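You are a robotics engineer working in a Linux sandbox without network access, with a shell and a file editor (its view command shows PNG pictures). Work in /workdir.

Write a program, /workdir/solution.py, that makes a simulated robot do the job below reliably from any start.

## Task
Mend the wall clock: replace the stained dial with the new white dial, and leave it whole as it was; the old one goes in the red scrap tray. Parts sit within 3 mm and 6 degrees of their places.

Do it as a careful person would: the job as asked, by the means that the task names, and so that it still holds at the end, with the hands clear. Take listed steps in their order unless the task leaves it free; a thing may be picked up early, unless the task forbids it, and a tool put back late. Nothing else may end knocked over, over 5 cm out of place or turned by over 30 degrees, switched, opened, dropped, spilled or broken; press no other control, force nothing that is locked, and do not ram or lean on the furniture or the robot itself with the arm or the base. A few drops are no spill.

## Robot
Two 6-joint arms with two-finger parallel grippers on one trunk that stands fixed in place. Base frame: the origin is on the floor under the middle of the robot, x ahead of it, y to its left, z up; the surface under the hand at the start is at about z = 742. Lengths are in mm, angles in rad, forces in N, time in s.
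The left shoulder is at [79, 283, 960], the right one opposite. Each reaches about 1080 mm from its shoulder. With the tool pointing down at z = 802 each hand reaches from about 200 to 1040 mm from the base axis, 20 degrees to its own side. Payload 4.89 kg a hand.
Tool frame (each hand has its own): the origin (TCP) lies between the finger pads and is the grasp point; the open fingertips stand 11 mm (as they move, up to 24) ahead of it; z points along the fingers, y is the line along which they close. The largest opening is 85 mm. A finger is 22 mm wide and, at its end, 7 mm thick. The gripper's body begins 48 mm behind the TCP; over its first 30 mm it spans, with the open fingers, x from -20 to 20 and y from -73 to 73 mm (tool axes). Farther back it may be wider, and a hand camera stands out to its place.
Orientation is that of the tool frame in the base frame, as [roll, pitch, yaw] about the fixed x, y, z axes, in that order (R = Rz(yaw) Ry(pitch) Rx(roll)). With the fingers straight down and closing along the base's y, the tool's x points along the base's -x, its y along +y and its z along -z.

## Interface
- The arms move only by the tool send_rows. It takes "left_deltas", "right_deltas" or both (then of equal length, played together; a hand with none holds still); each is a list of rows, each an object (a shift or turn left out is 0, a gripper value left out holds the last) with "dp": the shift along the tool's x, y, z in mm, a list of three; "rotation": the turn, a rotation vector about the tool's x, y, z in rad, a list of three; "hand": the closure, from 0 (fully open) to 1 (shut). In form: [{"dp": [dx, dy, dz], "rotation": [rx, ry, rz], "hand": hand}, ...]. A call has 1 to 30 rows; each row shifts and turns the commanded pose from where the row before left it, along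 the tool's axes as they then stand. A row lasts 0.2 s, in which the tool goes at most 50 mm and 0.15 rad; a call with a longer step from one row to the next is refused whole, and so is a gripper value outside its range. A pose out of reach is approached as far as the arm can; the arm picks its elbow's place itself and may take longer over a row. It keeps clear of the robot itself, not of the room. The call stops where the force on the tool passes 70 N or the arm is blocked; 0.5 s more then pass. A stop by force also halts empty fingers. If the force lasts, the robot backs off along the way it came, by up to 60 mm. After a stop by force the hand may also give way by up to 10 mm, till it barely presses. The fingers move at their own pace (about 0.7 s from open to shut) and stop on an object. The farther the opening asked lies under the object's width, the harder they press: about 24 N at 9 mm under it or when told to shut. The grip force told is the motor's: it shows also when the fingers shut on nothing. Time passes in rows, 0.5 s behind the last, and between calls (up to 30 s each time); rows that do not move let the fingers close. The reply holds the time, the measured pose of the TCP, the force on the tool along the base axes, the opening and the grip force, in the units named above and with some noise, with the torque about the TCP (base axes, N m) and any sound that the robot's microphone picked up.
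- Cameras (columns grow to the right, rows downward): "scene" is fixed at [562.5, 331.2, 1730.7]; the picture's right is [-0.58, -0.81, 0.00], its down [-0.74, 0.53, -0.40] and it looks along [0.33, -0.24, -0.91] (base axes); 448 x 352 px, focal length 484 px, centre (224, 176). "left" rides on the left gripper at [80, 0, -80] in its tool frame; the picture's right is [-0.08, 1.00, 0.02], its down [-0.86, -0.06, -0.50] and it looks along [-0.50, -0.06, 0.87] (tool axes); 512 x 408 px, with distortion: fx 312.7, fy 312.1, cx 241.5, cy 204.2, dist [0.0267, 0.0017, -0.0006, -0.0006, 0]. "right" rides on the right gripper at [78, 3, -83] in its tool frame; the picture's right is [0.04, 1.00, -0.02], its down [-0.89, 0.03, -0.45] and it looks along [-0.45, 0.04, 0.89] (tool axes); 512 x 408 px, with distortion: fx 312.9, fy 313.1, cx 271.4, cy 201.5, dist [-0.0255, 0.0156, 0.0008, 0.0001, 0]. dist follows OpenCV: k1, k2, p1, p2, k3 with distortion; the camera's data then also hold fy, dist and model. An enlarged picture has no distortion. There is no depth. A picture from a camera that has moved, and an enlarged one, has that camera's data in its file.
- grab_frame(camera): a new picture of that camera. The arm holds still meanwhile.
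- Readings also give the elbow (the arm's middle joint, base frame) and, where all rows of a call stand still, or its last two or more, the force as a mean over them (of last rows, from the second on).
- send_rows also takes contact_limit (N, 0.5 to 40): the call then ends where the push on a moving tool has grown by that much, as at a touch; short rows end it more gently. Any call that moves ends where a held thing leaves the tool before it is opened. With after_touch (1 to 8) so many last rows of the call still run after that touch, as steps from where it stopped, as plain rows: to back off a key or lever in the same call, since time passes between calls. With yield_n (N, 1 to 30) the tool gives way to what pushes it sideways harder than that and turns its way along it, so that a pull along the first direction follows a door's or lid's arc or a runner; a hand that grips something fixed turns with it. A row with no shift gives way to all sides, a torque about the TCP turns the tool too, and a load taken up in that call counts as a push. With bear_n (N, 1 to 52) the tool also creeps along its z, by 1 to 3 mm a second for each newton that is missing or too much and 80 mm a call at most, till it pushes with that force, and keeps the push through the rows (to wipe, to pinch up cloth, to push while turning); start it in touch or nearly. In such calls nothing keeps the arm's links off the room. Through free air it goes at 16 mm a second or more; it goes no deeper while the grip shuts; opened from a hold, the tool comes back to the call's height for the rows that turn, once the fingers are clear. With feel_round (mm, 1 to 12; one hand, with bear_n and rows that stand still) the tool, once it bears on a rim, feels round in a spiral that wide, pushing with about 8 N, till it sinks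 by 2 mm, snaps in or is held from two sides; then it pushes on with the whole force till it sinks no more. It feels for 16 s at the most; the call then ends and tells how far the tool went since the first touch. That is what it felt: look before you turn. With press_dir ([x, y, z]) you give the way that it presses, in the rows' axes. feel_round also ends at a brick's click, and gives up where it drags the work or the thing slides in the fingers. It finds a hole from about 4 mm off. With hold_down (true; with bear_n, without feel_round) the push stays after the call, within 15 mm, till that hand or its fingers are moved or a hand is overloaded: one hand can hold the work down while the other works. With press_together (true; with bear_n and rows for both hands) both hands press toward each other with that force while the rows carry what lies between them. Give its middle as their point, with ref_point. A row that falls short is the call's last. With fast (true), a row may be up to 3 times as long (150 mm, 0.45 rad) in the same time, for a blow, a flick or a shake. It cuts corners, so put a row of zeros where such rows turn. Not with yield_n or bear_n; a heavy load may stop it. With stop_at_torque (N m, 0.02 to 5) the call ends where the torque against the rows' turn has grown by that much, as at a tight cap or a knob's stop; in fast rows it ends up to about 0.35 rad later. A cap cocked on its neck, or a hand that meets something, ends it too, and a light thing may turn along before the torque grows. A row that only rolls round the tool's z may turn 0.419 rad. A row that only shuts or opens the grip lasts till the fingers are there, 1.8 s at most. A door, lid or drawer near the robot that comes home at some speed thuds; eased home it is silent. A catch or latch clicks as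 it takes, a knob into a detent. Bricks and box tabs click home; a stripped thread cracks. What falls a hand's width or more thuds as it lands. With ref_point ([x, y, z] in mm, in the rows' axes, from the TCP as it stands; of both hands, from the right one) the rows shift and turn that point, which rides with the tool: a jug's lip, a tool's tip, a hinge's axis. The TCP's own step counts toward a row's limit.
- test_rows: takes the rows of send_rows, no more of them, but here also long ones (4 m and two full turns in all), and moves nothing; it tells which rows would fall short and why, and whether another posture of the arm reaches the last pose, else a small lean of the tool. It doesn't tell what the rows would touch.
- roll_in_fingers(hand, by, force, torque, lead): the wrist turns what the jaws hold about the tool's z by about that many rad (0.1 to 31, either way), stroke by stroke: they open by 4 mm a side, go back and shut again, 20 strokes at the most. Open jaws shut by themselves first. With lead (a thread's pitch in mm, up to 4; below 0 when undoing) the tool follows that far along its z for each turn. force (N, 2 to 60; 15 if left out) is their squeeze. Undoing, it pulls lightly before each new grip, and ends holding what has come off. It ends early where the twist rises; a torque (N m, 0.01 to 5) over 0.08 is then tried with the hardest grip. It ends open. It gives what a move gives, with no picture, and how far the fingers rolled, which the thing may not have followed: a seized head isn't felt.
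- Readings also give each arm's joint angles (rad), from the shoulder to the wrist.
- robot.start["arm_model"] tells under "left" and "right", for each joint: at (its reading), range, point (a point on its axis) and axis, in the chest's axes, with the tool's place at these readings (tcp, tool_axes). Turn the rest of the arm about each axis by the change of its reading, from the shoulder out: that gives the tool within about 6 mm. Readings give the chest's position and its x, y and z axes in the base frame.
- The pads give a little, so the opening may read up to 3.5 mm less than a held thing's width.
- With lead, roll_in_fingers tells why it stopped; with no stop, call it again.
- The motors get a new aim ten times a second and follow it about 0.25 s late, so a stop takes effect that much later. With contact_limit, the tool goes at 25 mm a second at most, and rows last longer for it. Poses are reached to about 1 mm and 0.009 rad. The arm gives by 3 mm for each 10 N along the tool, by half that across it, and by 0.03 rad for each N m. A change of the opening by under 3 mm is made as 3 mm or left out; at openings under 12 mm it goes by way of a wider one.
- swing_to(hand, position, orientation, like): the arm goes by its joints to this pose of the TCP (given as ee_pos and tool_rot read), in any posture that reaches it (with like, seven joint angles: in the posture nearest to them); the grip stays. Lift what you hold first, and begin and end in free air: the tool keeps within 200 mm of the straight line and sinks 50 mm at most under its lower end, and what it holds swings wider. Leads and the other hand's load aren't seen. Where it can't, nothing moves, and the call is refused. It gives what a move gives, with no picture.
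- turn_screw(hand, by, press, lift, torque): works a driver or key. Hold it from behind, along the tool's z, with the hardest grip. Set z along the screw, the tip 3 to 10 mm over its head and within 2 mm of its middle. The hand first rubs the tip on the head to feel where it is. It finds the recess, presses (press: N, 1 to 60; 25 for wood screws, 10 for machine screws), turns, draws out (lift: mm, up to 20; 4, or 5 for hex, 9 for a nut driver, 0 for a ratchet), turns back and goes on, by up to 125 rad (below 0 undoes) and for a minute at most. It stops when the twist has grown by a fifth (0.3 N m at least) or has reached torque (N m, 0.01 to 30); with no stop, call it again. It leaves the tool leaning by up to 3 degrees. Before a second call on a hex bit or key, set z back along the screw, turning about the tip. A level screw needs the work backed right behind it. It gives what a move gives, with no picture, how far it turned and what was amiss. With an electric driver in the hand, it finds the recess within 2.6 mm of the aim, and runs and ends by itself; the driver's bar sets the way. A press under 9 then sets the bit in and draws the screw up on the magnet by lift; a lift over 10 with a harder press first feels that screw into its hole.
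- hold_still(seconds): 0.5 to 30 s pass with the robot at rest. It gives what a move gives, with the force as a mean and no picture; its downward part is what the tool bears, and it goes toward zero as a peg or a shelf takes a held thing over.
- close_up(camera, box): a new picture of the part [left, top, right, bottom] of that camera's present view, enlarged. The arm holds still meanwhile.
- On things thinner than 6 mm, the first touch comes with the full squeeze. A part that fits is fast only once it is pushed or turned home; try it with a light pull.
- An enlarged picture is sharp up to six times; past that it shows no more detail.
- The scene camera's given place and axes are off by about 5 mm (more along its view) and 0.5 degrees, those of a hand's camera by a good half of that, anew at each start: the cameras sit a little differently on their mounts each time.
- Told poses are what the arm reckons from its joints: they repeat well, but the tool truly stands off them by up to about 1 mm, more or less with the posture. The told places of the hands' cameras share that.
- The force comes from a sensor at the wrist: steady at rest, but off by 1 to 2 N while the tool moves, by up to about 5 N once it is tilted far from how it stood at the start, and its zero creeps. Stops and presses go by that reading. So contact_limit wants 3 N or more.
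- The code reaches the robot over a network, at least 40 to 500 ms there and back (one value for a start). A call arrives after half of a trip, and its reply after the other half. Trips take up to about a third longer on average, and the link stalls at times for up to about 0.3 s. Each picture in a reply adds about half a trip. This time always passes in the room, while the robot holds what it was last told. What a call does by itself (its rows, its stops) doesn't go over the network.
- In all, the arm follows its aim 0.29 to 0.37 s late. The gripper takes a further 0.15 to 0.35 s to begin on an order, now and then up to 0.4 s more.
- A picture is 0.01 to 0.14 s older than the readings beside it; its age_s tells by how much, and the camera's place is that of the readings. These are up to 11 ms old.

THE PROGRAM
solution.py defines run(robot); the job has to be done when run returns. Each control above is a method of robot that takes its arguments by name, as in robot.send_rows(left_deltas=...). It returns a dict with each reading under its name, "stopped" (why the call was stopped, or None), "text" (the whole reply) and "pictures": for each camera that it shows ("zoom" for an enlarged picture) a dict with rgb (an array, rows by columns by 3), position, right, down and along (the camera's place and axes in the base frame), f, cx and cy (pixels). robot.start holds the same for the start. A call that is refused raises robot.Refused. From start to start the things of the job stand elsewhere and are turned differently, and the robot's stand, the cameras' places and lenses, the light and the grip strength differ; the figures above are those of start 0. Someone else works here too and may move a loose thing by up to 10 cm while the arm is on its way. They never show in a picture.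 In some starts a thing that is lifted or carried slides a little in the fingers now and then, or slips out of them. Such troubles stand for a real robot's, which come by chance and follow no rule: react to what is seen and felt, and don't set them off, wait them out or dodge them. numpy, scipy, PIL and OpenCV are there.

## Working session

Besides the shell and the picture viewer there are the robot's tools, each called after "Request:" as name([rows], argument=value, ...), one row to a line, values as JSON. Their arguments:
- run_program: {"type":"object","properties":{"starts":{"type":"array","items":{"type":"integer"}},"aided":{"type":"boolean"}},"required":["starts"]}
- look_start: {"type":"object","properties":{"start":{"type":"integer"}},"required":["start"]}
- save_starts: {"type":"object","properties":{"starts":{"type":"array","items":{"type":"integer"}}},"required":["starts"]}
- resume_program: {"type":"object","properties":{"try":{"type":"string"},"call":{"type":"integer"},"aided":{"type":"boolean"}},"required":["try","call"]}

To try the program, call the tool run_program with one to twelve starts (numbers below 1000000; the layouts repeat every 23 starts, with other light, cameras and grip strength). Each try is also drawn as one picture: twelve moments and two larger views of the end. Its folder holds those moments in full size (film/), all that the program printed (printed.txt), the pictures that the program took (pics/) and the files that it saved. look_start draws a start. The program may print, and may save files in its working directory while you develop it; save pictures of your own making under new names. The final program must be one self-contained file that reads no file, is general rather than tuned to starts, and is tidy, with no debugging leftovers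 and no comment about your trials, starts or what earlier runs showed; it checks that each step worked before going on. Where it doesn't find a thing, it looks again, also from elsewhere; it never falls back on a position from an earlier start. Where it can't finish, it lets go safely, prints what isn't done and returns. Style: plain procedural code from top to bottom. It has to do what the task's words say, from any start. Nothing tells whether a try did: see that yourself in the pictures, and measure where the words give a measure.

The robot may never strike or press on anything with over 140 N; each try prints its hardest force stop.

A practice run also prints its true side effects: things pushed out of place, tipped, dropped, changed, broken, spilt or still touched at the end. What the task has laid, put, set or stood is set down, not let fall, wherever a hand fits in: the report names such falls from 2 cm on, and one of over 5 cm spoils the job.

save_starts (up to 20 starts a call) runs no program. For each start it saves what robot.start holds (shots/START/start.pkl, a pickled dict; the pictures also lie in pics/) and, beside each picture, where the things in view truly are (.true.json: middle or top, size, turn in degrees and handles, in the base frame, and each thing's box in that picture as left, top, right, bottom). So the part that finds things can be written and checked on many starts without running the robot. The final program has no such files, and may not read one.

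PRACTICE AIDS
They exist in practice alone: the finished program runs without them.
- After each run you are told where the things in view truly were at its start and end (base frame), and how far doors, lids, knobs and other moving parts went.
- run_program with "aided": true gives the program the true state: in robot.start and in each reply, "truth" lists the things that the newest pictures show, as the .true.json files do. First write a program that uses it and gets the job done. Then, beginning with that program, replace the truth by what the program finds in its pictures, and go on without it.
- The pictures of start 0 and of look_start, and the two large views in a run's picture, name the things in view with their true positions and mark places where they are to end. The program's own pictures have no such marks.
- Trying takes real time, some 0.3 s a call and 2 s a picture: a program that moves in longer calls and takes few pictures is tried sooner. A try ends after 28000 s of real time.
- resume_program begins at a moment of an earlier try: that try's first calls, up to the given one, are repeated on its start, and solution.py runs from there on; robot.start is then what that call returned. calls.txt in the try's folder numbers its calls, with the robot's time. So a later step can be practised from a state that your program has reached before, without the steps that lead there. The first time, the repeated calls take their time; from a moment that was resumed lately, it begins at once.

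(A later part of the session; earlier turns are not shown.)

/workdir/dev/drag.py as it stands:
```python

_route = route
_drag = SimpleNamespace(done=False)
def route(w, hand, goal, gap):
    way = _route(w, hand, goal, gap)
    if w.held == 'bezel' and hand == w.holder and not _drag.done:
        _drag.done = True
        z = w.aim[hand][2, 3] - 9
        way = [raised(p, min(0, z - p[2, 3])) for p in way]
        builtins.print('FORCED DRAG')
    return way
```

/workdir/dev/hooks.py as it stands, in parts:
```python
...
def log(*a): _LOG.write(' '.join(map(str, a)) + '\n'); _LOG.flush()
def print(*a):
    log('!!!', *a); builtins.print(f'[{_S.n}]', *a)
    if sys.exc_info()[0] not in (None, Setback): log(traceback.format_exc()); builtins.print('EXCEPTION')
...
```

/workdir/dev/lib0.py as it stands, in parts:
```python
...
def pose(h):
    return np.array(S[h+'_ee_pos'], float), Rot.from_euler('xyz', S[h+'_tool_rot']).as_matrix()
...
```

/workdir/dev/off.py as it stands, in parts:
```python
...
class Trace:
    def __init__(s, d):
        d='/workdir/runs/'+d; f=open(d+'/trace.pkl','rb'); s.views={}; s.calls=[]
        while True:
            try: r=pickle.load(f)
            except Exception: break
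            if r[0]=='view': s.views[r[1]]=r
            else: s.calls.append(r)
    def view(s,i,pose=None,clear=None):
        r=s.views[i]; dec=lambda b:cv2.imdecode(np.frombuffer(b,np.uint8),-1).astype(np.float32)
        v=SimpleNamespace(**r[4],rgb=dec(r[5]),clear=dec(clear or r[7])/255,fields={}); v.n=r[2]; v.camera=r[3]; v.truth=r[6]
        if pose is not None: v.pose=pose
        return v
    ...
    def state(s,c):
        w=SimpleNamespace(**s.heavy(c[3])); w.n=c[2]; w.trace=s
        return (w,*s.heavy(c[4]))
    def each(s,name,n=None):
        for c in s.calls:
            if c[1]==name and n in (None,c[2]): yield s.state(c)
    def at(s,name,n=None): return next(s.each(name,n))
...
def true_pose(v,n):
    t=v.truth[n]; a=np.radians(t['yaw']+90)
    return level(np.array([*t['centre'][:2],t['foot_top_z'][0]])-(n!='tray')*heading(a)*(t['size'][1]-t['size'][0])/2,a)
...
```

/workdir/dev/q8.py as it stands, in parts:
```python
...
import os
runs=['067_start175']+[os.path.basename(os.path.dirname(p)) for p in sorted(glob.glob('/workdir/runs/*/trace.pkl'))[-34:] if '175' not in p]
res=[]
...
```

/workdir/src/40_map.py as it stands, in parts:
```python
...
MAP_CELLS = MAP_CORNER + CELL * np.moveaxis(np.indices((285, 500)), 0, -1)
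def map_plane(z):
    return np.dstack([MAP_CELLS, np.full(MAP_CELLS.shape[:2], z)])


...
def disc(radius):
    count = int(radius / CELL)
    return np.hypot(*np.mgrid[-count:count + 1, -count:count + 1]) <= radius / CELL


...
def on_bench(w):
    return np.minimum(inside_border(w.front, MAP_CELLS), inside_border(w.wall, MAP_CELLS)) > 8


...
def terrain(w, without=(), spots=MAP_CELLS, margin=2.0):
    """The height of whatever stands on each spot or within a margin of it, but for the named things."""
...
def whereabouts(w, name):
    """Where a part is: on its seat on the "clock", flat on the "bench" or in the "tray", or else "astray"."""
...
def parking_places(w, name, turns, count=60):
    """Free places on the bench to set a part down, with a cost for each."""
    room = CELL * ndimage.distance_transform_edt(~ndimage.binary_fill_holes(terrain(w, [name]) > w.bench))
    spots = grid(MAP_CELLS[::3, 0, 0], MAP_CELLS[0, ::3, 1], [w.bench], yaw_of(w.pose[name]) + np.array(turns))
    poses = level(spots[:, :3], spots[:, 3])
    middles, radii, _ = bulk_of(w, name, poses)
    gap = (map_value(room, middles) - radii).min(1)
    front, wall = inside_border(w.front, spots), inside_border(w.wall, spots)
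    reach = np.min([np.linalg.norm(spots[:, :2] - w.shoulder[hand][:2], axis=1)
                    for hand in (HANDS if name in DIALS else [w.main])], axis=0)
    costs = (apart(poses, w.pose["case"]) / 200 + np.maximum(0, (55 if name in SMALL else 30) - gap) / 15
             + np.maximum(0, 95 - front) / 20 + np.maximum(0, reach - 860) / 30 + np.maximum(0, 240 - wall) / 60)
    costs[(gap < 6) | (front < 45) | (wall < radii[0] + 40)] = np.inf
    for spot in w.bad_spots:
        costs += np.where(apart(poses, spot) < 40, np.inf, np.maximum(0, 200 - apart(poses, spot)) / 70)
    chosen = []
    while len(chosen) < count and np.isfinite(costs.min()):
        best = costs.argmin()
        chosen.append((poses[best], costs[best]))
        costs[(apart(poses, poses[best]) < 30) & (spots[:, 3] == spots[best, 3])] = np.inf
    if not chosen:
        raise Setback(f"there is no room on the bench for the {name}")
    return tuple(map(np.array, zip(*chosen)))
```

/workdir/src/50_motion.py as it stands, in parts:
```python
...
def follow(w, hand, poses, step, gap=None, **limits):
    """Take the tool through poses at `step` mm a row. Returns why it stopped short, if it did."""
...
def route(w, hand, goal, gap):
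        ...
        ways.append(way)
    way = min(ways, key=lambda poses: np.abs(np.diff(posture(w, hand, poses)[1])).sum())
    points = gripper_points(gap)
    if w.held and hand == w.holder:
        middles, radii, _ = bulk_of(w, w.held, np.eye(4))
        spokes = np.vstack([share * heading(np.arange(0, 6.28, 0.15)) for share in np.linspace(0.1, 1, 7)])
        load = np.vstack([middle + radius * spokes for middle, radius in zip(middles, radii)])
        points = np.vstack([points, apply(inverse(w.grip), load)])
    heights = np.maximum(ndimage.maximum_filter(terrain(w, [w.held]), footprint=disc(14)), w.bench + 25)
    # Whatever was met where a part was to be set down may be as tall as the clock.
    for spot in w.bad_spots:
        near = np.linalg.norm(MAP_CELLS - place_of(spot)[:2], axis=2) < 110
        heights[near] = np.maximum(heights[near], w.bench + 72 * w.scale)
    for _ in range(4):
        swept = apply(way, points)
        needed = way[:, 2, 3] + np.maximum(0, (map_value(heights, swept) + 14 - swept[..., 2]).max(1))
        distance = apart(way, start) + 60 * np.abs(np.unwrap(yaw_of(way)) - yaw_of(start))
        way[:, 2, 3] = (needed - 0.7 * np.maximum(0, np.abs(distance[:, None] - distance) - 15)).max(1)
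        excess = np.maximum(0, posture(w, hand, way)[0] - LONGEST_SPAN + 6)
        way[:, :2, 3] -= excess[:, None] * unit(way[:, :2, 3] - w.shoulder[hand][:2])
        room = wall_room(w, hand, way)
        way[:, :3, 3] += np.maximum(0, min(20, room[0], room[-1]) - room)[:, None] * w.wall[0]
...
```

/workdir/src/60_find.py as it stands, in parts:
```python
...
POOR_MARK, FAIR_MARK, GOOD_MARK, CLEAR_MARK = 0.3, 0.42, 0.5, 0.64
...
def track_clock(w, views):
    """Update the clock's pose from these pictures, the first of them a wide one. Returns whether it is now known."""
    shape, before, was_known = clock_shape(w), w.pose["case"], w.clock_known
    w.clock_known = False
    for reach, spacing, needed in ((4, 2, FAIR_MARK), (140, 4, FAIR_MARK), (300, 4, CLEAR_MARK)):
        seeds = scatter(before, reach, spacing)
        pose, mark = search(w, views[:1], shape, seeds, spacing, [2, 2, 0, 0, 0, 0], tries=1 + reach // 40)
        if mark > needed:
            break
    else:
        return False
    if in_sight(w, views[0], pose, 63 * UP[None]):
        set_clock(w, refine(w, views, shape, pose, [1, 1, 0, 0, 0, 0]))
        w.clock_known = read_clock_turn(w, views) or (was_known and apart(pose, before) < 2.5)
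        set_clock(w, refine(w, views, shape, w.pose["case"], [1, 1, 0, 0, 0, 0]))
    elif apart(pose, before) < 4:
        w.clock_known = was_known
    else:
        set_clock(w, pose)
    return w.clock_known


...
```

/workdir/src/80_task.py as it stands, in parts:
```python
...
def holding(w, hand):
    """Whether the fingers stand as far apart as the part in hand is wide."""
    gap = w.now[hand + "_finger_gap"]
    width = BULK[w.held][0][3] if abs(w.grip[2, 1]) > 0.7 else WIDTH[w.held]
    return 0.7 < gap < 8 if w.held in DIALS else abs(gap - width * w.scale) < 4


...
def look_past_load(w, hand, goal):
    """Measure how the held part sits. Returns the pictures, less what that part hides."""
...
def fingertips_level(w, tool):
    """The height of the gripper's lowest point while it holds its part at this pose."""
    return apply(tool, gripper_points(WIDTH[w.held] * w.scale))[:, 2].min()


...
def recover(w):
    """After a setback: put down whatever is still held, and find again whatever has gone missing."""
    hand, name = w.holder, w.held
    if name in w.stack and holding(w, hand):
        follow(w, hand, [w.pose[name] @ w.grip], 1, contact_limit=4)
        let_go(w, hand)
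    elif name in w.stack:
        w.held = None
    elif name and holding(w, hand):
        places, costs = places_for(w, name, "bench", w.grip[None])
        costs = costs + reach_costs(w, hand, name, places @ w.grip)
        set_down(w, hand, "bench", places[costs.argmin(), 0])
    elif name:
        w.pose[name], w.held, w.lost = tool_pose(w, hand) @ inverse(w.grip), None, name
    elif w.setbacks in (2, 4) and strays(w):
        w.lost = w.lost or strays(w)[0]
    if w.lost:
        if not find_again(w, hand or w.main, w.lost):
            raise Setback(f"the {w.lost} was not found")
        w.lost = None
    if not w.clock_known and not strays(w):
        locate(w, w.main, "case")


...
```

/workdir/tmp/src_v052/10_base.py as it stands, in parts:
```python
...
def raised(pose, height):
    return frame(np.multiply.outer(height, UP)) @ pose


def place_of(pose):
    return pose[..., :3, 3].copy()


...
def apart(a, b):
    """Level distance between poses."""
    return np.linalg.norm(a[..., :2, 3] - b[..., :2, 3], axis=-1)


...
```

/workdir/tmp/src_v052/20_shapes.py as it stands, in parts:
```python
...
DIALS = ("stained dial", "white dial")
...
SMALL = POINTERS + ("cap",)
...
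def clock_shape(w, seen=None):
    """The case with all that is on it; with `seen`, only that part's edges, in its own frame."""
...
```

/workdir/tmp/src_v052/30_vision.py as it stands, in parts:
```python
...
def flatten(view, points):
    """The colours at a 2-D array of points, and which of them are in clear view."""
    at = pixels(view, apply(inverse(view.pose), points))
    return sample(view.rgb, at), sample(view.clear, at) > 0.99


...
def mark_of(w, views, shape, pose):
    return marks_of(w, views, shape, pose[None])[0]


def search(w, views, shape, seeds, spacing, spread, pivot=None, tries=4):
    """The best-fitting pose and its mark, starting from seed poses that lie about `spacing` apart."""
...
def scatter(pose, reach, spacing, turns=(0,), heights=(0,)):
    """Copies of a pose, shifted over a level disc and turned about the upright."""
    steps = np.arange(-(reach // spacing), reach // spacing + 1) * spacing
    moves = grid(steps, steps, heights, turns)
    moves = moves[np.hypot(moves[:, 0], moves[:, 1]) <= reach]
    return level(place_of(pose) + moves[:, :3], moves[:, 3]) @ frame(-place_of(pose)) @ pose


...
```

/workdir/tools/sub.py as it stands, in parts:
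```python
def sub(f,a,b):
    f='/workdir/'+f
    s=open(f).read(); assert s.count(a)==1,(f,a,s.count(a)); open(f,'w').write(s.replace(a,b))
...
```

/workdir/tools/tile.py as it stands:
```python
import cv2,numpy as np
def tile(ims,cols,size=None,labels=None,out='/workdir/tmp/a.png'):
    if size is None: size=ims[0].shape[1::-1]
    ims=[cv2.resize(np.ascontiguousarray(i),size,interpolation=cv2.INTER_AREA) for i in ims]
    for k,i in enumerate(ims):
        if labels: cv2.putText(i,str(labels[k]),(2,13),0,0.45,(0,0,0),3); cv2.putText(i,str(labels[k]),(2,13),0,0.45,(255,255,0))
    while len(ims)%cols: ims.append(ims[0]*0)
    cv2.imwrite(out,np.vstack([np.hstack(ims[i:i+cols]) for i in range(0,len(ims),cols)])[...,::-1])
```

```bash
cd /workdir && cat > dev/q9.py <<'E'
exec(open('/workdir/dev/off.py').read())
T=Trace('067_start175')
for w,views in T.each('track_clock'):
    p,m=search(w,views[:1],clock_shape(w),scatter(w.pose['case'],300,4),4,[2,2,0,0,0,0],tries=8)
    print(w.n,place_of(p),round(m,2), 'true', round(mark_of(w,views[:1],clock_shape(w),true_pose(views[0],'case')),2) if 'case' in views[0].truth else None)
E
python3 dev/q9.py
python3 - <<'E'
import re,glob,numpy as np
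m=[]
for f in sorted(glob.glob('/workdir/runs/*/log.txt'))[-40:]:
    last=None
    for l in open(f):
        k=re.search(r'search \S+\s+v\d+ n=13 mark ([\d.]+)',l)
        if k: last=float(k[1])
        if 'track_clock' in l and ' True ' in l and last and last>0.42: m.append(last); last=None
print(len(m),np.percentile(m,[1,5,25,50,75,95]))
E
```

```text
21 [788.47 -10.46 742.68] 0.66 true 0.65
97 [ 712.48 -145.74  742.68] 0.28 true 0.11
100 [ 711.6  -146.71  742.68] 0.51 true 0.55
102 [ 710.89 -147.67  742.68] 0.48 true 0.52
104 [ 712.23 -145.53  742.68] 0.59 true 0.4
107 [ 711.57 -147.43  742.68] 0.45 true 0.5
110 [ 711.17 -146.69  742.68] 0.51 true 0.45
113 [ 711.27 -146.98  742.68] 0.52 true 0.5
115 [ 710.96 -147.79  742.68] 0.51 true 0.53
117 [ 712.6  -145.87  742.68] 0.43 true 0.28
120 [ 711.34 -146.92  742.68] 0.49 true 0.52
648 [0.54 0.6  0.65 0.69 0.73 0.76]
```

```bash
cd /workdir && sed -i 's/(300, 4, CLEAR_MARK)/(300, 4, GOOD_MARK)/' src/60_find.py && cat > dev/q9.py <<'E'
exec(open('/workdir/dev/off.py').read())
import os
out=[]
for p in sorted(glob.glob('/workdir/runs/*/trace.pkl')):
    r=os.path.basename(os.path.dirname(p))
    flags=[' False ' in l for l in open(p.replace('trace.pkl','log.txt')) if l.startswith('  track_clock')]
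    if not any(flags) or r<'019': continue
    T=Trace(r)
    for f,c in zip(flags,[c for c in T.calls if c[1]=='track_clock']):
        if not f: continue
        w,views=T.state(c); sh=clock_shape(w)
        ms=[search(w,views[:1],sh,scatter(w.pose['case'],a,b),b,[2,2,0,0,0,0],tries=1+a//40) for a,b in((4,2),(140,4),(300,4))]
        if max(ms[0][1],ms[1][1])<FAIR_MARK: out.append((r,w.n,w.held,round(float(ms[2][1]),2),int(apart(ms[2][0],w.pose['case']))))
print(len(out)); print([o for o in out if '175' not in o[0]])
E
timeout 550 python3 dev/q9.py; ./build.sh dev/drag.py
```

```text
15
[('020_start23', 186, None, 0.6, 231), ('020_start25', 231, None, 0.28, 303), ('020_start30', 216, None, 0.49, 199), ('020_start32', 207, None, 0.29, 196), ('020_start34', 211, None, 0.39, 194)]
```

Request:
run_program(starts=[175,162,170,180], aided=true)

```text
start 175: the program ran to its end; ended at 821 s after 373 calls; force stops 0; side effects: kit knobs was pushed out of place; picture: runs/070_start175/film.png
truly, at the start (base frame, mm): clock case middle [803.0, -11.0, 774.0], turned -91.0 degrees; white dial middle [873.0, -311.0, 750.0], turned -129.0 degrees; hour hand middle [788.0, -25.0, 782.0], turned 179.0 degrees; minute hand middle [811.0, -11.0, 792.0], turned -91.0 degrees; brass hand cap middle [788.0, -11.0, 805.0], turned -91.0 degrees; cream bezel middle [788.0, -11.0, 784.0], turned -91.0 degrees; stained dial middle [793.0, -11.0, 782.0], turned -91.0 degrees; scrap top [872.0, 243.0, 746.0], turned -76.0 degrees; green paint sample middle [559.0, -504.0, 762.0], turned -60.0 degrees; fern stamp middle [715.0, -495.0, 754.0], turned -8.0 degrees
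truly, at the end (base frame, mm): clock case middle [731.0, -146.0, 774.0], turned -91.0 degrees; white dial middle [721.0, -146.0, 782.0], turned -91.0 degrees; hour hand middle [717.0, -159.0, 782.0], turned 179.0 degrees; minute hand middle [739.0, -146.0, 792.0], turned -91.0 degrees; brass hand cap middle [717.0, -145.0, 805.0], turned -90.0 degrees; cream bezel middle [717.0, -145.0, 784.0], turned -92.0 degrees; stained dial middle [868.0, 254.0, 754.0], turned -56.0 degrees; scrap top [872.0, 243.0, 746.0], turned -76.0 degrees; green paint sample middle [559.0, -504.0, 762.0], turned -60.0 degrees
truly, parts that move: brown carton left top flap turns from 90 (shut) to 0 (open) degrees: 0 at the start, 0 to 0.4 on the way, 0.4 at the end; brown carton front top flap turns from 90 (shut) to 0 (open) degrees: 0 at the start, 0 to 0 on the way, -0 at the end; brown carton left wall turns from 90 (shut) to 0 (open) degrees: 2 at the start, 2 to 2 on the way, 2 at the end; brown carton back top flap turns from 90 (shut) to 0 (open) degrees: 0 at the start, 0 to 0 on the way, 0 at the end; brown carton back wall turns from 90 (shut) to 0 (open) degrees: 178 at the start, 178 to 178 on the way, 178 at the end
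FORCED DRAG
[44] Setback: the bezel did not come to stand at the right height
[49] Setback: the bezel did not come to stand at the right height
[54] Setback: the bezel did not come to stand at the right height
[371] The clock is mended and the stained dial lies in the tray.

start 162: the program ran to its end; ended at 549 s after 267 calls; force stops 0; side effects: none; picture: runs/070_start162/film.png
truly, at the start (base frame, mm): clock case middle [904.0, 160.0, 774.0], turned -110.0 degrees; white dial middle [896.0, 497.0, 749.0], turned 150.0 degrees; hour hand middle [885.0, 151.0, 782.0], turned 160.0 degrees; minute hand middle [912.0, 157.0, 793.0], turned -110.0 degrees; brass hand cap middle [890.0, 165.0, 806.0], turned -110.0 degrees; cream bezel middle [890.0, 165.0, 785.0], turned -110.0 degrees; stained dial middle [894.0, 163.0, 782.0], turned -110.0 degrees; scrap top [875.0, -155.0, 745.0], turned -85.0 degrees; green paint sample middle [764.0, -296.0, 760.0], turned -60.0 degrees; red scrap tray middle [875.0, -155.0, 753.0], turned -85.0 degrees; blue paint sample middle [759.0, -453.0, 760.0], turned -102.0 degrees; fern stamp middle [904.0, -325.0, 753.0], turned 19.0 degrees
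truly, at the end (base frame, mm): clock case middle [904.0, 159.0, 774.0], turned -110.0 degrees; white dial middle [894.0, 162.0, 782.0], turned -110.0 degrees; hour hand middle [885.0, 151.0, 782.0], turned 161.0 degrees; minute hand middle [912.0, 156.0, 793.0], turned -109.0 degrees; brass hand cap middle [890.0, 164.0, 806.0], turned -108.0 degrees; cream bezel middle [890.0, 164.0, 785.0], turned -111.0 degrees; stained dial middle [878.0, -157.0, 753.0], turned -55.0 degrees; scrap top [875.0, -155.0, 745.0], turned -85.0 degrees
truly, parts that move: brown carton left bottom flap turns from 90 (shut) to 0 (open) degrees: 0 at the start, 0 to 0 on the way, 0 at the end; brown carton front bottom flap turns from 90 (shut) to 0 (open) degrees: 0 at the start, 0 to 0 on the way, 0 at the end
FORCED DRAG
[265] The clock is mended and the stained dial lies in the tray.

start 170: the program ran to its end; ended at 609 s after 298 calls; force stops 0; side effects: none; picture: runs/070_start170/film.png
truly, at the start (base frame, mm): clock case middle [752.0, 225.0, 779.0], turned -86.0 degrees; white dial middle [862.0, 33.0, 755.0], turned -141.0 degrees; hour hand middle [738.0, 211.0, 787.0], turned -176.0 degrees; minute hand middle [760.0, 226.0, 797.0], turned -86.0 degrees; brass hand cap middle [737.0, 224.0, 810.0], turned -86.0 degrees; cream bezel middle [737.0, 224.0, 789.0], turned -86.0 degrees; stained dial middle [741.0, 224.0, 787.0], turned -86.0 degrees; scrap top [807.0, 468.0, 751.0], turned -87.0 degrees; red scrap tray middle [807.0, 468.0, 760.0], turned -87.0 degrees; green paint sample middle [735.0, -187.0, 768.0], turned -47.0 degrees; fern stamp middle [845.0, -180.0, 760.0], turned -6.0 degrees
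truly, at the end (base frame, mm): clock case middle [705.0, 289.0, 779.0], turned -89.0 degrees; white dial middle [695.0, 289.0, 787.0], turned -89.0 degrees; hour hand middle [691.0, 276.0, 787.0], turned -179.0 degrees; minute hand middle [713.0, 289.0, 797.0], turned -89.0 degrees; brass hand cap middle [691.0, 289.0, 810.0], turned -71.0 degrees; cream bezel middle [691.0, 289.0, 789.0], turned -90.0 degrees; stained dial middle [810.0, 472.0, 759.0], turned -80.0 degrees; scrap top [809.0, 478.0, 751.0], turned -90.0 degrees
FORCED DRAG
[236] Setback: the bezel does not lie as it did
[296] The clock is mended and the stained dial lies in the tray.

start 180: the program ran to its end; ended at 587 s after 309 calls; force stops 0; side effects: none; picture: runs/070_start180/film.png
truly, at the start (base frame, mm): clock case middle [775.0, -415.0, 772.0], turned -127.0 degrees; white dial middle [485.0, -578.0, 746.0], turned -31.0 degrees; hour hand middle [754.0, -417.0, 781.0], turned 143.0 degrees; minute hand middle [782.0, -420.0, 791.0], turned -127.0 degrees; brass hand cap middle [763.0, -406.0, 805.0], turned -127.0 degrees; cream bezel middle [763.0, -406.0, 783.0], turned -127.0 degrees; stained dial middle [767.0, -408.0, 781.0], turned -127.0 degrees; scrap top [895.0, -211.0, 742.0], turned -105.0 degrees
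truly, at the end (base frame, mm): clock case middle [722.0, -267.0, 772.0], turned -128.0 degrees; white dial middle [714.0, -260.0, 781.0], turned -128.0 degrees; hour hand middle [701.0, -268.0, 781.0], turned 142.0 degrees; minute hand middle [728.0, -272.0, 791.0], turned -128.0 degrees; brass hand cap middle [710.0, -257.0, 805.0], turned -136.0 degrees; cream bezel middle [710.0, -257.0, 783.0], turned -127.0 degrees; stained dial middle [925.0, -160.0, 750.0], turned -161.0 degrees; scrap top [919.0, -165.0, 742.0], turned -122.0 degrees
FORCED DRAG
[44] Setback: the bezel did not come to stand at the right height
[140] Setback: the stained dial cannot be put there as it is held
[307] The clock is mended and the stained dial lies in the tray.
```

```bash
cd /workdir; grep -v -E "^\s+(search|read_noon)" runs/070_start175/log.txt | cut -c1-190 | sed -n '/#39 /,/#72 /p' | grep -v -E "^ --"; grep -E "plan_move" runs/070_start175/log.txt | cut -c1-110
cat > dev/q10.py <<'E'
exec(open('/workdir/dev/off.py').read())
for r,n in (('020_start23',186),('020_start30',216)):
    w,views=Trace(r).at('track_clock',n)
    p,m=search(w,views[:1],clock_shape(w),scatter(w.pose['case'],300,4),4,[2,2,0,0,0,0],tries=8)
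    print(r,w.stack,place_of(p),{k:int(np.linalg.norm((place_of(p)-place_of(q))[:2])) for k,q in w.pose.items()})
T=Trace('070_start175')
w=T.at('line_up')[0]
v=[T.view(i) for i in T.views if T.views[i][3]=='scene' and T.views[i][4]['fx']<600][-1]
col,seen=flatten(v,map_plane(w.bench))
h=terrain(w)-w.bench
im=col*seen[...,None]; edge=(h>0)^ndimage.binary_erosion(h>0); im[edge]=(255,0,255)
e2=(h>200)^ndimage.binary_erosion(h>200); im[e2]=(255,0,0)
b=on_bench(w); im[b^ndimage.binary_erosion(b)]=(0,255,255)
cv2.imwrite('/workdir/tmp/q10.png',im[::-1,::-1,::-1].astype(np.uint8)); print(im.shape,MAP_CELLS[0,0],MAP_CELLS[-1,-1])
E
python3 dev/q10.py; sed -n 1,68p src/40_map.py
```

```text
      #39 t=91 l 19r  p=[403.2, 214.0, 1061.5] F=[0.2, 0.1, 0.3] gap=0.0/26  
      #40 t=95 r 11r  p=[800.1, -83.2, 857.2] F=[1.0, 0.1, -0.1] gap=25.7/32  
      #41 t=99 r 12r  p=[696.9, -281.1, 831.5] F=[1.9, 2.8, 2.8] gap=25.7/32  
  measure_grip [0.4s] True bezel at [ 686.06 -206.96  789.98] yaw -1.2 tilt 1.3  ERR [0.06 1.04 3.98] yaw -0.2 truetilt 1 intool [-0.42 74.54 41.77]
      #43 t=101 r 2r  p=[696.3, -281.1, 827.4] F=[2.8, 0.8, 4.4] gap=25.7/31  
      #44 t=103 r 11r {'contact_limit': 4} p=[695.8, -280.8, 821.0] F=[1.2, 0.0, -0.2] gap=25.7/32 stopped in row 4 (right hand): the force on the tool changed by as much as was asked 
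!!! Setback: the bezel did not come to stand at the right height
      #45 t=105 r 5r  p=[695.4, -281.9, 873.2] F=[1.1, 0.5, 0.0] gap=25.7/32  
      #46 t=109 r 12r  p=[719.1, -485.5, 831.5] F=[0.6, 0.4, 0.0] gap=25.7/32  
  measure_grip [0.4s] True bezel at [ 709.34 -410.59  795.2 ] yaw -1.4 tilt 6.2  ERR [ 1.34  2.41 14.2 ] yaw -0.4 truetilt 7 intool [-2.21 76.1  35.32]
      #48 t=111 r 2r  p=[720.1, -484.2, 826.0] F=[1.2, 0.2, 0.0] gap=25.1/32  
      #49 t=113 r 11r {'contact_limit': 4} p=[720.5, -484.4, 810.6] F=[0.7, 1.2, 1.3] gap=25.1/32 stopped in row 7 (right hand): the force on the tool changed by as much as was asked 
!!! Setback: the bezel did not come to stand at the right height
      #50 t=116 r 6r  p=[720.5, -483.8, 872.5] F=[0.9, 1.0, -0.3] gap=25.1/31  
      #51 t=120 r 15r  p=[767.8, -783.1, 831.0] F=[0.3, 1.1, -0.3] gap=25.1/32  
  measure_grip [0.4s] True bezel at [ 754.17 -710.98  793.02] yaw -1.2 tilt 3.7  ERR [-0.83  1.02  9.02] yaw -0.2 truetilt 4 intool [-0.83 76.82 30.77]
      #53 t=122 r 2r  p=[767.5, -783.2, 825.5] F=[1.1, 0.4, -0.4] gap=25.1/32  
      #54 t=125 r 11r {'contact_limit': 4} p=[767.0, -783.2, 794.3] F=[0.8, 0.2, 0.2] gap=25.1/32 stopped in row 11 (right hand): the force on the tool changed by as much as was asked 
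!!! Setback: the bezel did not come to stand at the right height
      #55 t=128 r 7r  p=[766.9, -783.2, 872.7] F=[0.7, 0.4, -1.1] gap=25.1/32  
      #56 t=132 r 15r  p=[935.4, -542.4, 829.6] F=[0.5, 0.6, -0.2] gap=25.1/32  
  measure_grip [0.4s] True bezel at [ 923.34 -471.74  788.78] yaw -1.2 tilt 1.1  ERR [-0.66  0.26  3.78] yaw -0.2 truetilt 1 intool [-0.38 76.93 29.78]
      #58 t=134 r 2r  p=[935.0, -542.4, 824.3] F=[0.2, 1.0, -0.4] gap=25.1/32  
      #59 t=138 r 11r {'contact_limit': 4} p=[935.3, -541.8, 787.9] F=[1.0, 0.2, -0.7] gap=25.1/32  
      #60 t=140 r 25r {'contact_limit': 3} p=[935.2, -542.3, 784.8] F=[1.8, 1.4, 0.7] gap=25.1/32 stopped in row 8 (right hand): the force on the tool changed by as much as was asked 
      #61 t=142 r 2r  p=[935.2, -542.3, 784.8] F=[1.5, 1.4, 0.0] gap=39.3/0  
      #62 t=145 r 9r  p=[935.0, -540.5, 839.5] F=[1.4, 0.3, -0.1] gap=39.3/0  
  find_lying [0.2s] True bezel at [ 924.02 -471.78  743.15] yaw -1.2 tilt 0.0  ERR [0.02 1.22 1.15] yaw -0.2 truetilt 0
  track_clock [0.7s] False case at [788.35 -10.18 742.83] yaw -1.0 tilt 0.0  ERR [ 70.85 135.57   0.83] yaw 0.0 truetilt 0
      #65 t=151 r 16r  p=[768.6, -4.7, 914.2] F=[0.9, 0.0, 0.6] gap=84.8/0  
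  read_clock_turn [0.0s] True case at [ 717.03 -145.07  742.83] yaw -1.3 tilt 0.0  ERR [-0.48  0.68  0.83] yaw -0.3 truetilt 0
  track_clock [1.0s] True case at [ 717.09 -145.01  742.83] yaw -1.3 tilt 0.0  ERR [-0.42  0.74  0.83] yaw -0.3 truetilt 0
===== cap -> bench   (call 66, t=151.0)
  plan_move [0.7s] right -> bench [804.    -4.   742.83] grip [ 2.54 -4.39 27.54] lean 0.30
      #67 t=157 r 11r  p=[719.0, -149.5, 879.2] F=[0.5, 0.9, 1.3] gap=45.9/0  
  read_clock_turn [0.0s] True case at [ 717.65 -145.44  742.83] yaw -1.2 tilt 0.0  ERR [0.14 0.3  0.83] yaw -0.2 truetilt 0
  track_clock [0.2s] True case at [ 717.63 -145.49  742.83] yaw -1.2 tilt 0.0  ERR [0.12 0.26 0.83] yaw -0.2 truetilt 0
      #69 t=160 r 6r  p=[719.4, -150.4, 844.3] F=[0.5, 0.3, 1.7] gap=30.0/0  
      #70 t=161 r 2r  p=[720.0, -149.5, 845.7] F=[0.2, 0.7, 1.0] gap=30.0/0  
      #71 t=163 r 2r  p=[720.0, -149.8, 846.4] F=[0.7, 0.2, 0.8] gap=30.0/0  
      #72 t=165 r 7r {'contact_limit': 5} p=[720.6, -149.8, 826.2] F=[-0.3, 0.1, 1.3] gap=30.0/0  
  plan_move [0.5s] right -> bench [ 684.   -208.    742.83] grip [ 12.87 -72.98  42.9 ] lean 0.00
  plan_move [0.7s] right -> bench [804.    -4.   742.83] grip [ 2.54 -4.39 27.54] lean 0.30
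  plan_move [0.3s] right -> bench [732.    68.   742.83] grip [-0.   -0.   25.45] lean 0.00
  plan_move [0.3s] right -> bench [756.    20.   742.83] grip [-0.   -0.   25.45] lean 0.00
  plan_move [0.2s] left -> tray [863.62 251.96 746.83] grip [-42.77 -50.97  28.1 ] lean 0.19
  plan_move [0.1s] right -> clock [ 717.84 -145.17  775.23] grip [-33.27  57.62  28.1 ] lean 0.20
  plan_move [0.0s] right -> clock [ 717.42 -145.4   778.27] grip [-0.   -0.   25.45] lean 0.00
  plan_move [0.0s] right -> clock [ 717.22 -145.22  788.39] grip [-0.   -0.   25.45] lean 0.00
  plan_move [0.3s] right -> bench [ 888.   -208.    742.83] grip [-0.   -0.   25.45] lean 0.00
  plan_move [0.0s] right -> clock [ 716.56 -145.05  778.27] grip [-0.   -0.   25.45] lean 0.00
  plan_move [0.0s] right -> clock [ 716.48 -145.16  788.39] grip [-0.   -0.   25.45] lean 0.00
  plan_move [0.0s] right -> clock [ 716.13 -145.11  799.22] grip [-0.  -0.  25.5] lean 0.00
  plan_move [0.0s] right -> clock [ 716.18 -145.01  769.15] grip [ -0.   -74.11  42.9 ] lean 0.00
020_start23 [] [675.87 193.22 741.97] {'case': 231, 'stained dial': 267, 'hour hand': 185, 'minute hand': 353, 'cap': 291, 'bezel': 14, 'tray': 260, 'white dial': 396}
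020_start30 [] [785.17 -23.05 740.03] {'case': 199, 'stained dial': 448, 'hour hand': 403, 'minute hand': 421, 'cap': 318, 'bezel': 30, 'tray': 446, 'white dial': 155}
(285, 500, 3) [  120. -1000.] [1256.  996.]
# ---------------------------------------------------------------- a map of the bench

CELL = 4.0
MAP_CORNER = np.array([120.0, -1000.0])
MAP_CELLS = MAP_CORNER + CELL * np.moveaxis(np.indices((285, 500)), 0, -1)


def map_plane(z):
    return np.dstack([MAP_CELLS, np.full(MAP_CELLS.shape[:2], z)])


def map_value(layer, points):
    index = np.clip(np.round((points[..., :2] - MAP_CORNER) / CELL).astype(int), 0, np.subtract(layer.shape[:2], 1))
    return layer[index[..., 0], index[..., 1]]


def disc(radius):
    count = int(radius / CELL)
    return np.hypot(*np.mgrid[-count:count + 1, -count:count + 1]) <= radius / CELL


def off_colour(w, view, ahead, bench):
    """How each cell differs from the bench's colour (two hues and brightness; 1 is much), and which are in view."""
    colours, seen = flatten(view, map_plane(w.bench))
    red, green, blue = np.moveaxis(np.log(cv2.GaussianBlur(colours, (0, 0), 0.6) + 8), 2, 0)
    tone = np.dstack([(red - green) / 0.10, (blue - green) / 0.18, (red + green) / 0.7])
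    x, y = ((MAP_CELLS - w.pose["case"][:2, 3]) @ axis[:2] / 400 for axis in (ahead, np.cross(UP, ahead)))
    near = seen & bench & (np.hypot(x, y) > 0.3) & (np.abs(x + 0.1) < 0.35) & (np.abs(y) < 1)
    if near.sum() < 500:
        return tone * 0, seen & False
    tone -= np.median(tone[near], axis=0)
    terms = np.dstack([x * 0 + 1, x, y, x * y, y * y])
    shading = 0
    for _ in range(5):
        plain = seen & bench & (np.abs(tone - shading).max(2) < 0.7)
        shading = terms @ np.linalg.solve(terms[plain].T @ terms[plain] + 50 * np.eye(5), terms[plain].T @ tone[plain])
    return tone - shading, seen


def strongest_border(tones, middles, inward, extent):
    """Of lines through `middles` with normals `inward`, the one where the bench's colour ends most clearly."""
    points = middles[:, None] + extent[:, None] * np.cross(UP, inward)[:, None]
    inside, outside = points + 8 * inward[:, None], points - 8 * inward[:, None]
    total = 0
    for tone, seen in tones:
        weight = map_value(seen, inside) * map_value(seen, outside) * map_value(np.exp(-(tone ** 2).sum(2) / 4), inside)
        change = np.clip(map_value(tone, outside) - map_value(tone, inside), -2, 2)
        total = total + np.linalg.norm((weight[..., None] * change).sum(1), axis=1)
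    best = total.argmax()
    return inward[best], inward[best] @ middles[best]


def inside_border(border, points):
    """How far points lie on the bench's side of a border (inward normal, offset)."""
    return points[..., :2] @ border[0][:2] - border[1]


def on_bench(w):
    return np.minimum(inside_border(w.front, MAP_CELLS), inside_border(w.wall, MAP_CELLS)) > 8


def map_bench(w, views):
    """Find the bench's front edge, its end at the wall, and what else stands on it."""
    clock = place_of(w.pose["case"])
    ahead = heading(w.ahead)
    for degrees in (39, 15):
        strip = np.abs((MAP_CELLS - clock[:2]) @ ahead[:2]) < 170
        tones = [off_colour(w, view, ahead, strip) for view in views]
```

View /workdir/tmp/q10.png

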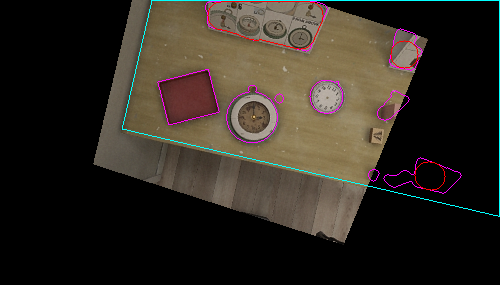

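```bash
cd /workdir && python3 - <<'E'
import re,glob,numpy as np
d=[]
for f in sorted(glob.glob('/workdir/runs/*/log.txt')):
    if f.split('/')[-2]<'019' or '_start175' in f: continue
    c=None
    for l in open(f):
        k=re.search(r'track_clock \S+ True case at \[([^\]]+)\]',l)
        if k: c=np.array(k[1].split(),float)
        k=re.search(r'plan_move \S+ \w+ -> bench \[([^\]]+)\]',l)
        if k and c is not None: d.append(np.linalg.norm((np.array(k[1].split(),float)-c)[:2]))
print(len(d),np.percentile(d,[50,75,90,95,99,100]))
import sys; sys.path.insert(0,'tools')
from sub import sub
sub('src/60_find.py','''        seeds = scatter(before, reach, spacing)
        pose, mark = search(w, views[:1], shape''','''        seeds = scatter(before, reach, spacing)
        for name in ("bezel", *DIALS):
            if whereabouts(w, name) in ("bench", "tray"):
                seeds = seeds[apart(seeds, w.pose[name]) > 50]
        pose, mark = search(w, views[:1], shape''')
sub('src/40_map.py','np.maximum(0, 200 - apart(poses, spot)) / 70)','np.maximum(0, 120 - apart(poses, spot)) / 100)')
sub('src/40_map.py','''    costs = (apart(poses, w.pose["case"]) / 200 + np.maximum(0, (55 if name in SMALL else 30) - gap) / 15
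''','''    away = apart(poses, w.pose["case"])
    costs = (away / 200 + np.maximum(0, away - 360) / 50 + np.maximum(0, (55 if name in SMALL else 30) - gap) / 15
''')
sub('src/50_motion.py','''    heights = np.maximum(ndimage.maximum_filter(terrain(w, [w.held]), footprint=disc(14)), w.bench + 25)
    # Whatever was met where a part was to be set down may be as tall as the clock.
    for spot in w.bad_spots:
        near = np.linalg.norm(MAP_CELLS - place_of(spot)[:2], axis=2) < 110
        heights[near] = np.maximum(heights[near], w.bench + 72 * w.scale)
''','''    # Things of unknown height get more room: those seen on the bench, and those met in setting a part down.
    unknown = w.clutter > 0
    for spot in w.bad_spots:
        unknown |= np.linalg.norm(MAP_CELLS - place_of(spot)[:2], axis=2) < 100
    heights = np.maximum(terrain(w, [w.held]), w.bench + np.where(unknown, 90, 25))
    heights = ndimage.maximum_filter(heights, footprint=disc(14))
''')
sub('src/80_task.py','''    elif name and holding(w, hand):
''','''    elif name and holding(w, hand):
        if not w.clock_known:
            follow(w, hand, [raised(w.aim[hand], w.bench + 130 - fingertips_level(w, w.aim[hand]))], 10)
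            track_clock(w, look_past_load(w, hand, None)[:1])
''')
E
./build.sh dev/drag.py
```

```text
287 [171.84066486 210.88279133 279.72983287 350.67508997 370.27633257
 402.37860803]
```

Request:
run_program(starts=[175,180,165,171], aided=true)

```text
start 175: the program ran to its end; ended at 651 s after 290 calls; force stops 0; side effects: none; picture: runs/071_start175/film.png
truly, at the start (base frame, mm): clock case middle [803.0, -11.0, 774.0], turned -91.0 degrees; white dial middle [873.0, -311.0, 750.0], turned -129.0 degrees; hour hand middle [788.0, -25.0, 782.0], turned 179.0 degrees; minute hand middle [811.0, -11.0, 792.0], turned -91.0 degrees; brass hand cap middle [788.0, -11.0, 805.0], turned -91.0 degrees; cream bezel middle [788.0, -11.0, 784.0], turned -91.0 degrees; stained dial middle [793.0, -11.0, 782.0], turned -91.0 degrees; scrap top [872.0, 243.0, 746.0], turned -76.0 degrees; green paint sample middle [559.0, -504.0, 762.0], turned -60.0 degrees; fern stamp middle [715.0, -495.0, 754.0], turned -8.0 degrees
truly, at the end (base frame, mm): clock case middle [732.0, -146.0, 774.0], turned -91.0 degrees; white dial middle [721.0, -146.0, 782.0], turned -91.0 degrees; hour hand middle [717.0, -159.0, 782.0], turned 179.0 degrees; minute hand middle [739.0, -146.0, 792.0], turned -91.0 degrees; brass hand cap middle [717.0, -146.0, 805.0], turned -91.0 degrees; cream bezel middle [717.0, -146.0, 784.0], turned -89.0 degrees; stained dial middle [870.0, 255.0, 754.0], turned -46.0 degrees; scrap top [872.0, 243.0, 746.0], turned -76.0 degrees; green paint sample middle [559.0, -504.0, 762.0], turned -60.0 degrees
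truly, parts that move: brown carton left wall turns from 90 (shut) to 0 (open) degrees: 2 at the start, 2 to 2 on the way, 2 at the end; brown carton left top flap turns from 90 (shut) to 0 (open) degrees: 0 at the start, 0 to 0 on the way, 0 at the end; brown carton left bottom flap turns from 90 (shut) to 0 (open) degrees: 0 at the start, 0 to 0 on the way, 0 at the end
FORCED DRAG
[42] Setback: the bezel did not come to stand at the right height
[288] The clock is mended and the stained dial lies in the tray.

start 180: the program ran to its end; ended at 634 s after 336 calls; force stops 0; side effects: none; picture: runs/071_start180/film.png
truly, at the start (base frame, mm): clock case middle [775.0, -415.0, 772.0], turned -127.0 degrees; white dial middle [485.0, -578.0, 746.0], turned -31.0 degrees; hour hand middle [754.0, -417.0, 781.0], turned 143.0 degrees; minute hand middle [782.0, -420.0, 791.0], turned -127.0 degrees; brass hand cap middle [763.0, -406.0, 805.0], turned -127.0 degrees; cream bezel middle [763.0, -406.0, 783.0], turned -127.0 degrees; stained dial middle [767.0, -408.0, 781.0], turned -127.0 degrees; scrap top [895.0, -211.0, 742.0], turned -105.0 degrees
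truly, at the end (base frame, mm): clock case middle [722.0, -266.0, 772.0], turned -127.0 degrees; white dial middle [714.0, -260.0, 781.0], turned -128.0 degrees; hour hand middle [701.0, -268.0, 781.0], turned 143.0 degrees; minute hand middle [729.0, -271.0, 791.0], turned -128.0 degrees; brass hand cap middle [709.0, -256.0, 805.0], turned -136.0 degrees; cream bezel middle [709.0, -256.0, 783.0], turned -127.0 degrees; stained dial middle [924.0, -159.0, 750.0], turned -163.0 degrees; scrap top [919.0, -164.0, 742.0], turned -123.0 degrees
FORCED DRAG
[44] Setback: the bezel did not come to stand at the right height
[140] Setback: the stained dial cannot be put there as it is held
[244] Setback: the fingers missed the cap
[334] The clock is mended and the stained dial lies in the tray.

start 165: the program ran to its end; ended at 615 s after 277 calls; force stops 0; side effects: none; picture: runs/071_start165/film.png
truly, at the start (base frame, mm): clock case middle [856.0, 131.0, 772.0], turned -82.0 degrees; white dial middle [905.0, -155.0, 747.0], turned 100.0 degrees; hour hand middle [843.0, 115.0, 781.0], turned -172.0 degrees; minute hand middle [864.0, 132.0, 792.0], turned -82.0 degrees; brass hand cap middle [841.0, 129.0, 806.0], turned -82.0 degrees; cream bezel middle [841.0, 129.0, 783.0], turned -82.0 degrees; stained dial middle [845.0, 129.0, 781.0], turned -82.0 degrees; scrap top [909.0, 462.0, 743.0], turned -98.0 degrees; green paint sample middle [749.0, -346.0, 760.0], turned -74.0 degrees; red scrap tray middle [909.0, 462.0, 751.0], turned -98.0 degrees
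truly, at the end (base frame, mm): clock case middle [768.0, 250.0, 772.0], turned -82.0 degrees; white dial middle [758.0, 249.0, 781.0], turned -82.0 degrees; hour hand middle [755.0, 234.0, 781.0], turned -172.0 degrees; minute hand middle [777.0, 251.0, 792.0], turned -83.0 degrees; brass hand cap middle [753.0, 248.0, 806.0], turned -82.0 degrees; cream bezel middle [753.0, 248.0, 783.0], turned -82.0 degrees; stained dial middle [915.0, 473.0, 751.0], turned -69.0 degrees; scrap top [909.0, 462.0, 743.0], turned -98.0 degrees
FORCED DRAG
[39] Setback: the bezel did not come to stand at the right height
[275] The clock is mended and the stained dial lies in the tray.

start 171: the program ran to its end; ended at 547 s after 312 calls; force stops 0; side effects: none; picture: runs/071_start171/film.png
truly, at the start (base frame, mm): clock case middle [736.0, 257.0, 768.0], turned -76.0 degrees; white dial middle [974.0, 75.0, 746.0], turned 38.0 degrees; hour hand middle [725.0, 241.0, 777.0], turned -166.0 degrees; minute hand middle [743.0, 259.0, 786.0], turned -76.0 degrees; brass hand cap middle [722.0, 254.0, 798.0], turned -76.0 degrees; cream bezel middle [722.0, 254.0, 779.0], turned -76.0 degrees; stained dial middle [726.0, 255.0, 777.0], turned -76.0 degrees; scrap top [737.0, 553.0, 743.0], turned -89.0 degrees; green paint sample middle [719.0, -209.0, 759.0], turned -127.0 degrees; red scrap tray middle [737.0, 553.0, 751.0], turned -89.0 degrees; fern stamp middle [845.0, -175.0, 751.0], turned -14.0 degrees; blue paint sample middle [791.0, -342.0, 759.0], turned -99.0 degrees; dark wax puck middle [863.0, -319.0, 751.0], turned -44.0 degrees
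truly, at the end (base frame, mm): clock case middle [784.0, 123.0, 768.0], turned -76.0 degrees; white dial middle [774.0, 121.0, 777.0], turned -76.0 degrees; hour hand middle [773.0, 107.0, 777.0], turned -166.0 degrees; minute hand middle [791.0, 124.0, 786.0], turned -76.0 degrees; brass hand cap middle [771.0, 119.0, 798.0], turned -77.0 degrees; cream bezel middle [771.0, 119.0, 779.0], turned -76.0 degrees; stained dial middle [741.0, 565.0, 750.0], turned -40.0 degrees; scrap top [737.0, 553.0, 743.0], turned -89.0 degrees
truly, parts that move: brown carton left wall turns from 90 (shut) to 0 (open) degrees: 2 at the start, 2 to 2 on the way, 2 at the end; brown carton front bottom flap turns from 90 (shut) to 0 (open) degrees: 0 at the start, 0 to 0 on the way, 0 at the end; brown carton left bottom flap turns from 90 (shut) to 0 (open) degrees: 0 at the start, 0 to 0 on the way, 0 at the end
FORCED DRAG
[40] Setback: the bezel did not come to stand at the right height
[179] Setback: the fingers missed the hour hand
[310] The clock is mended and the stained dial lies in the tray.
```

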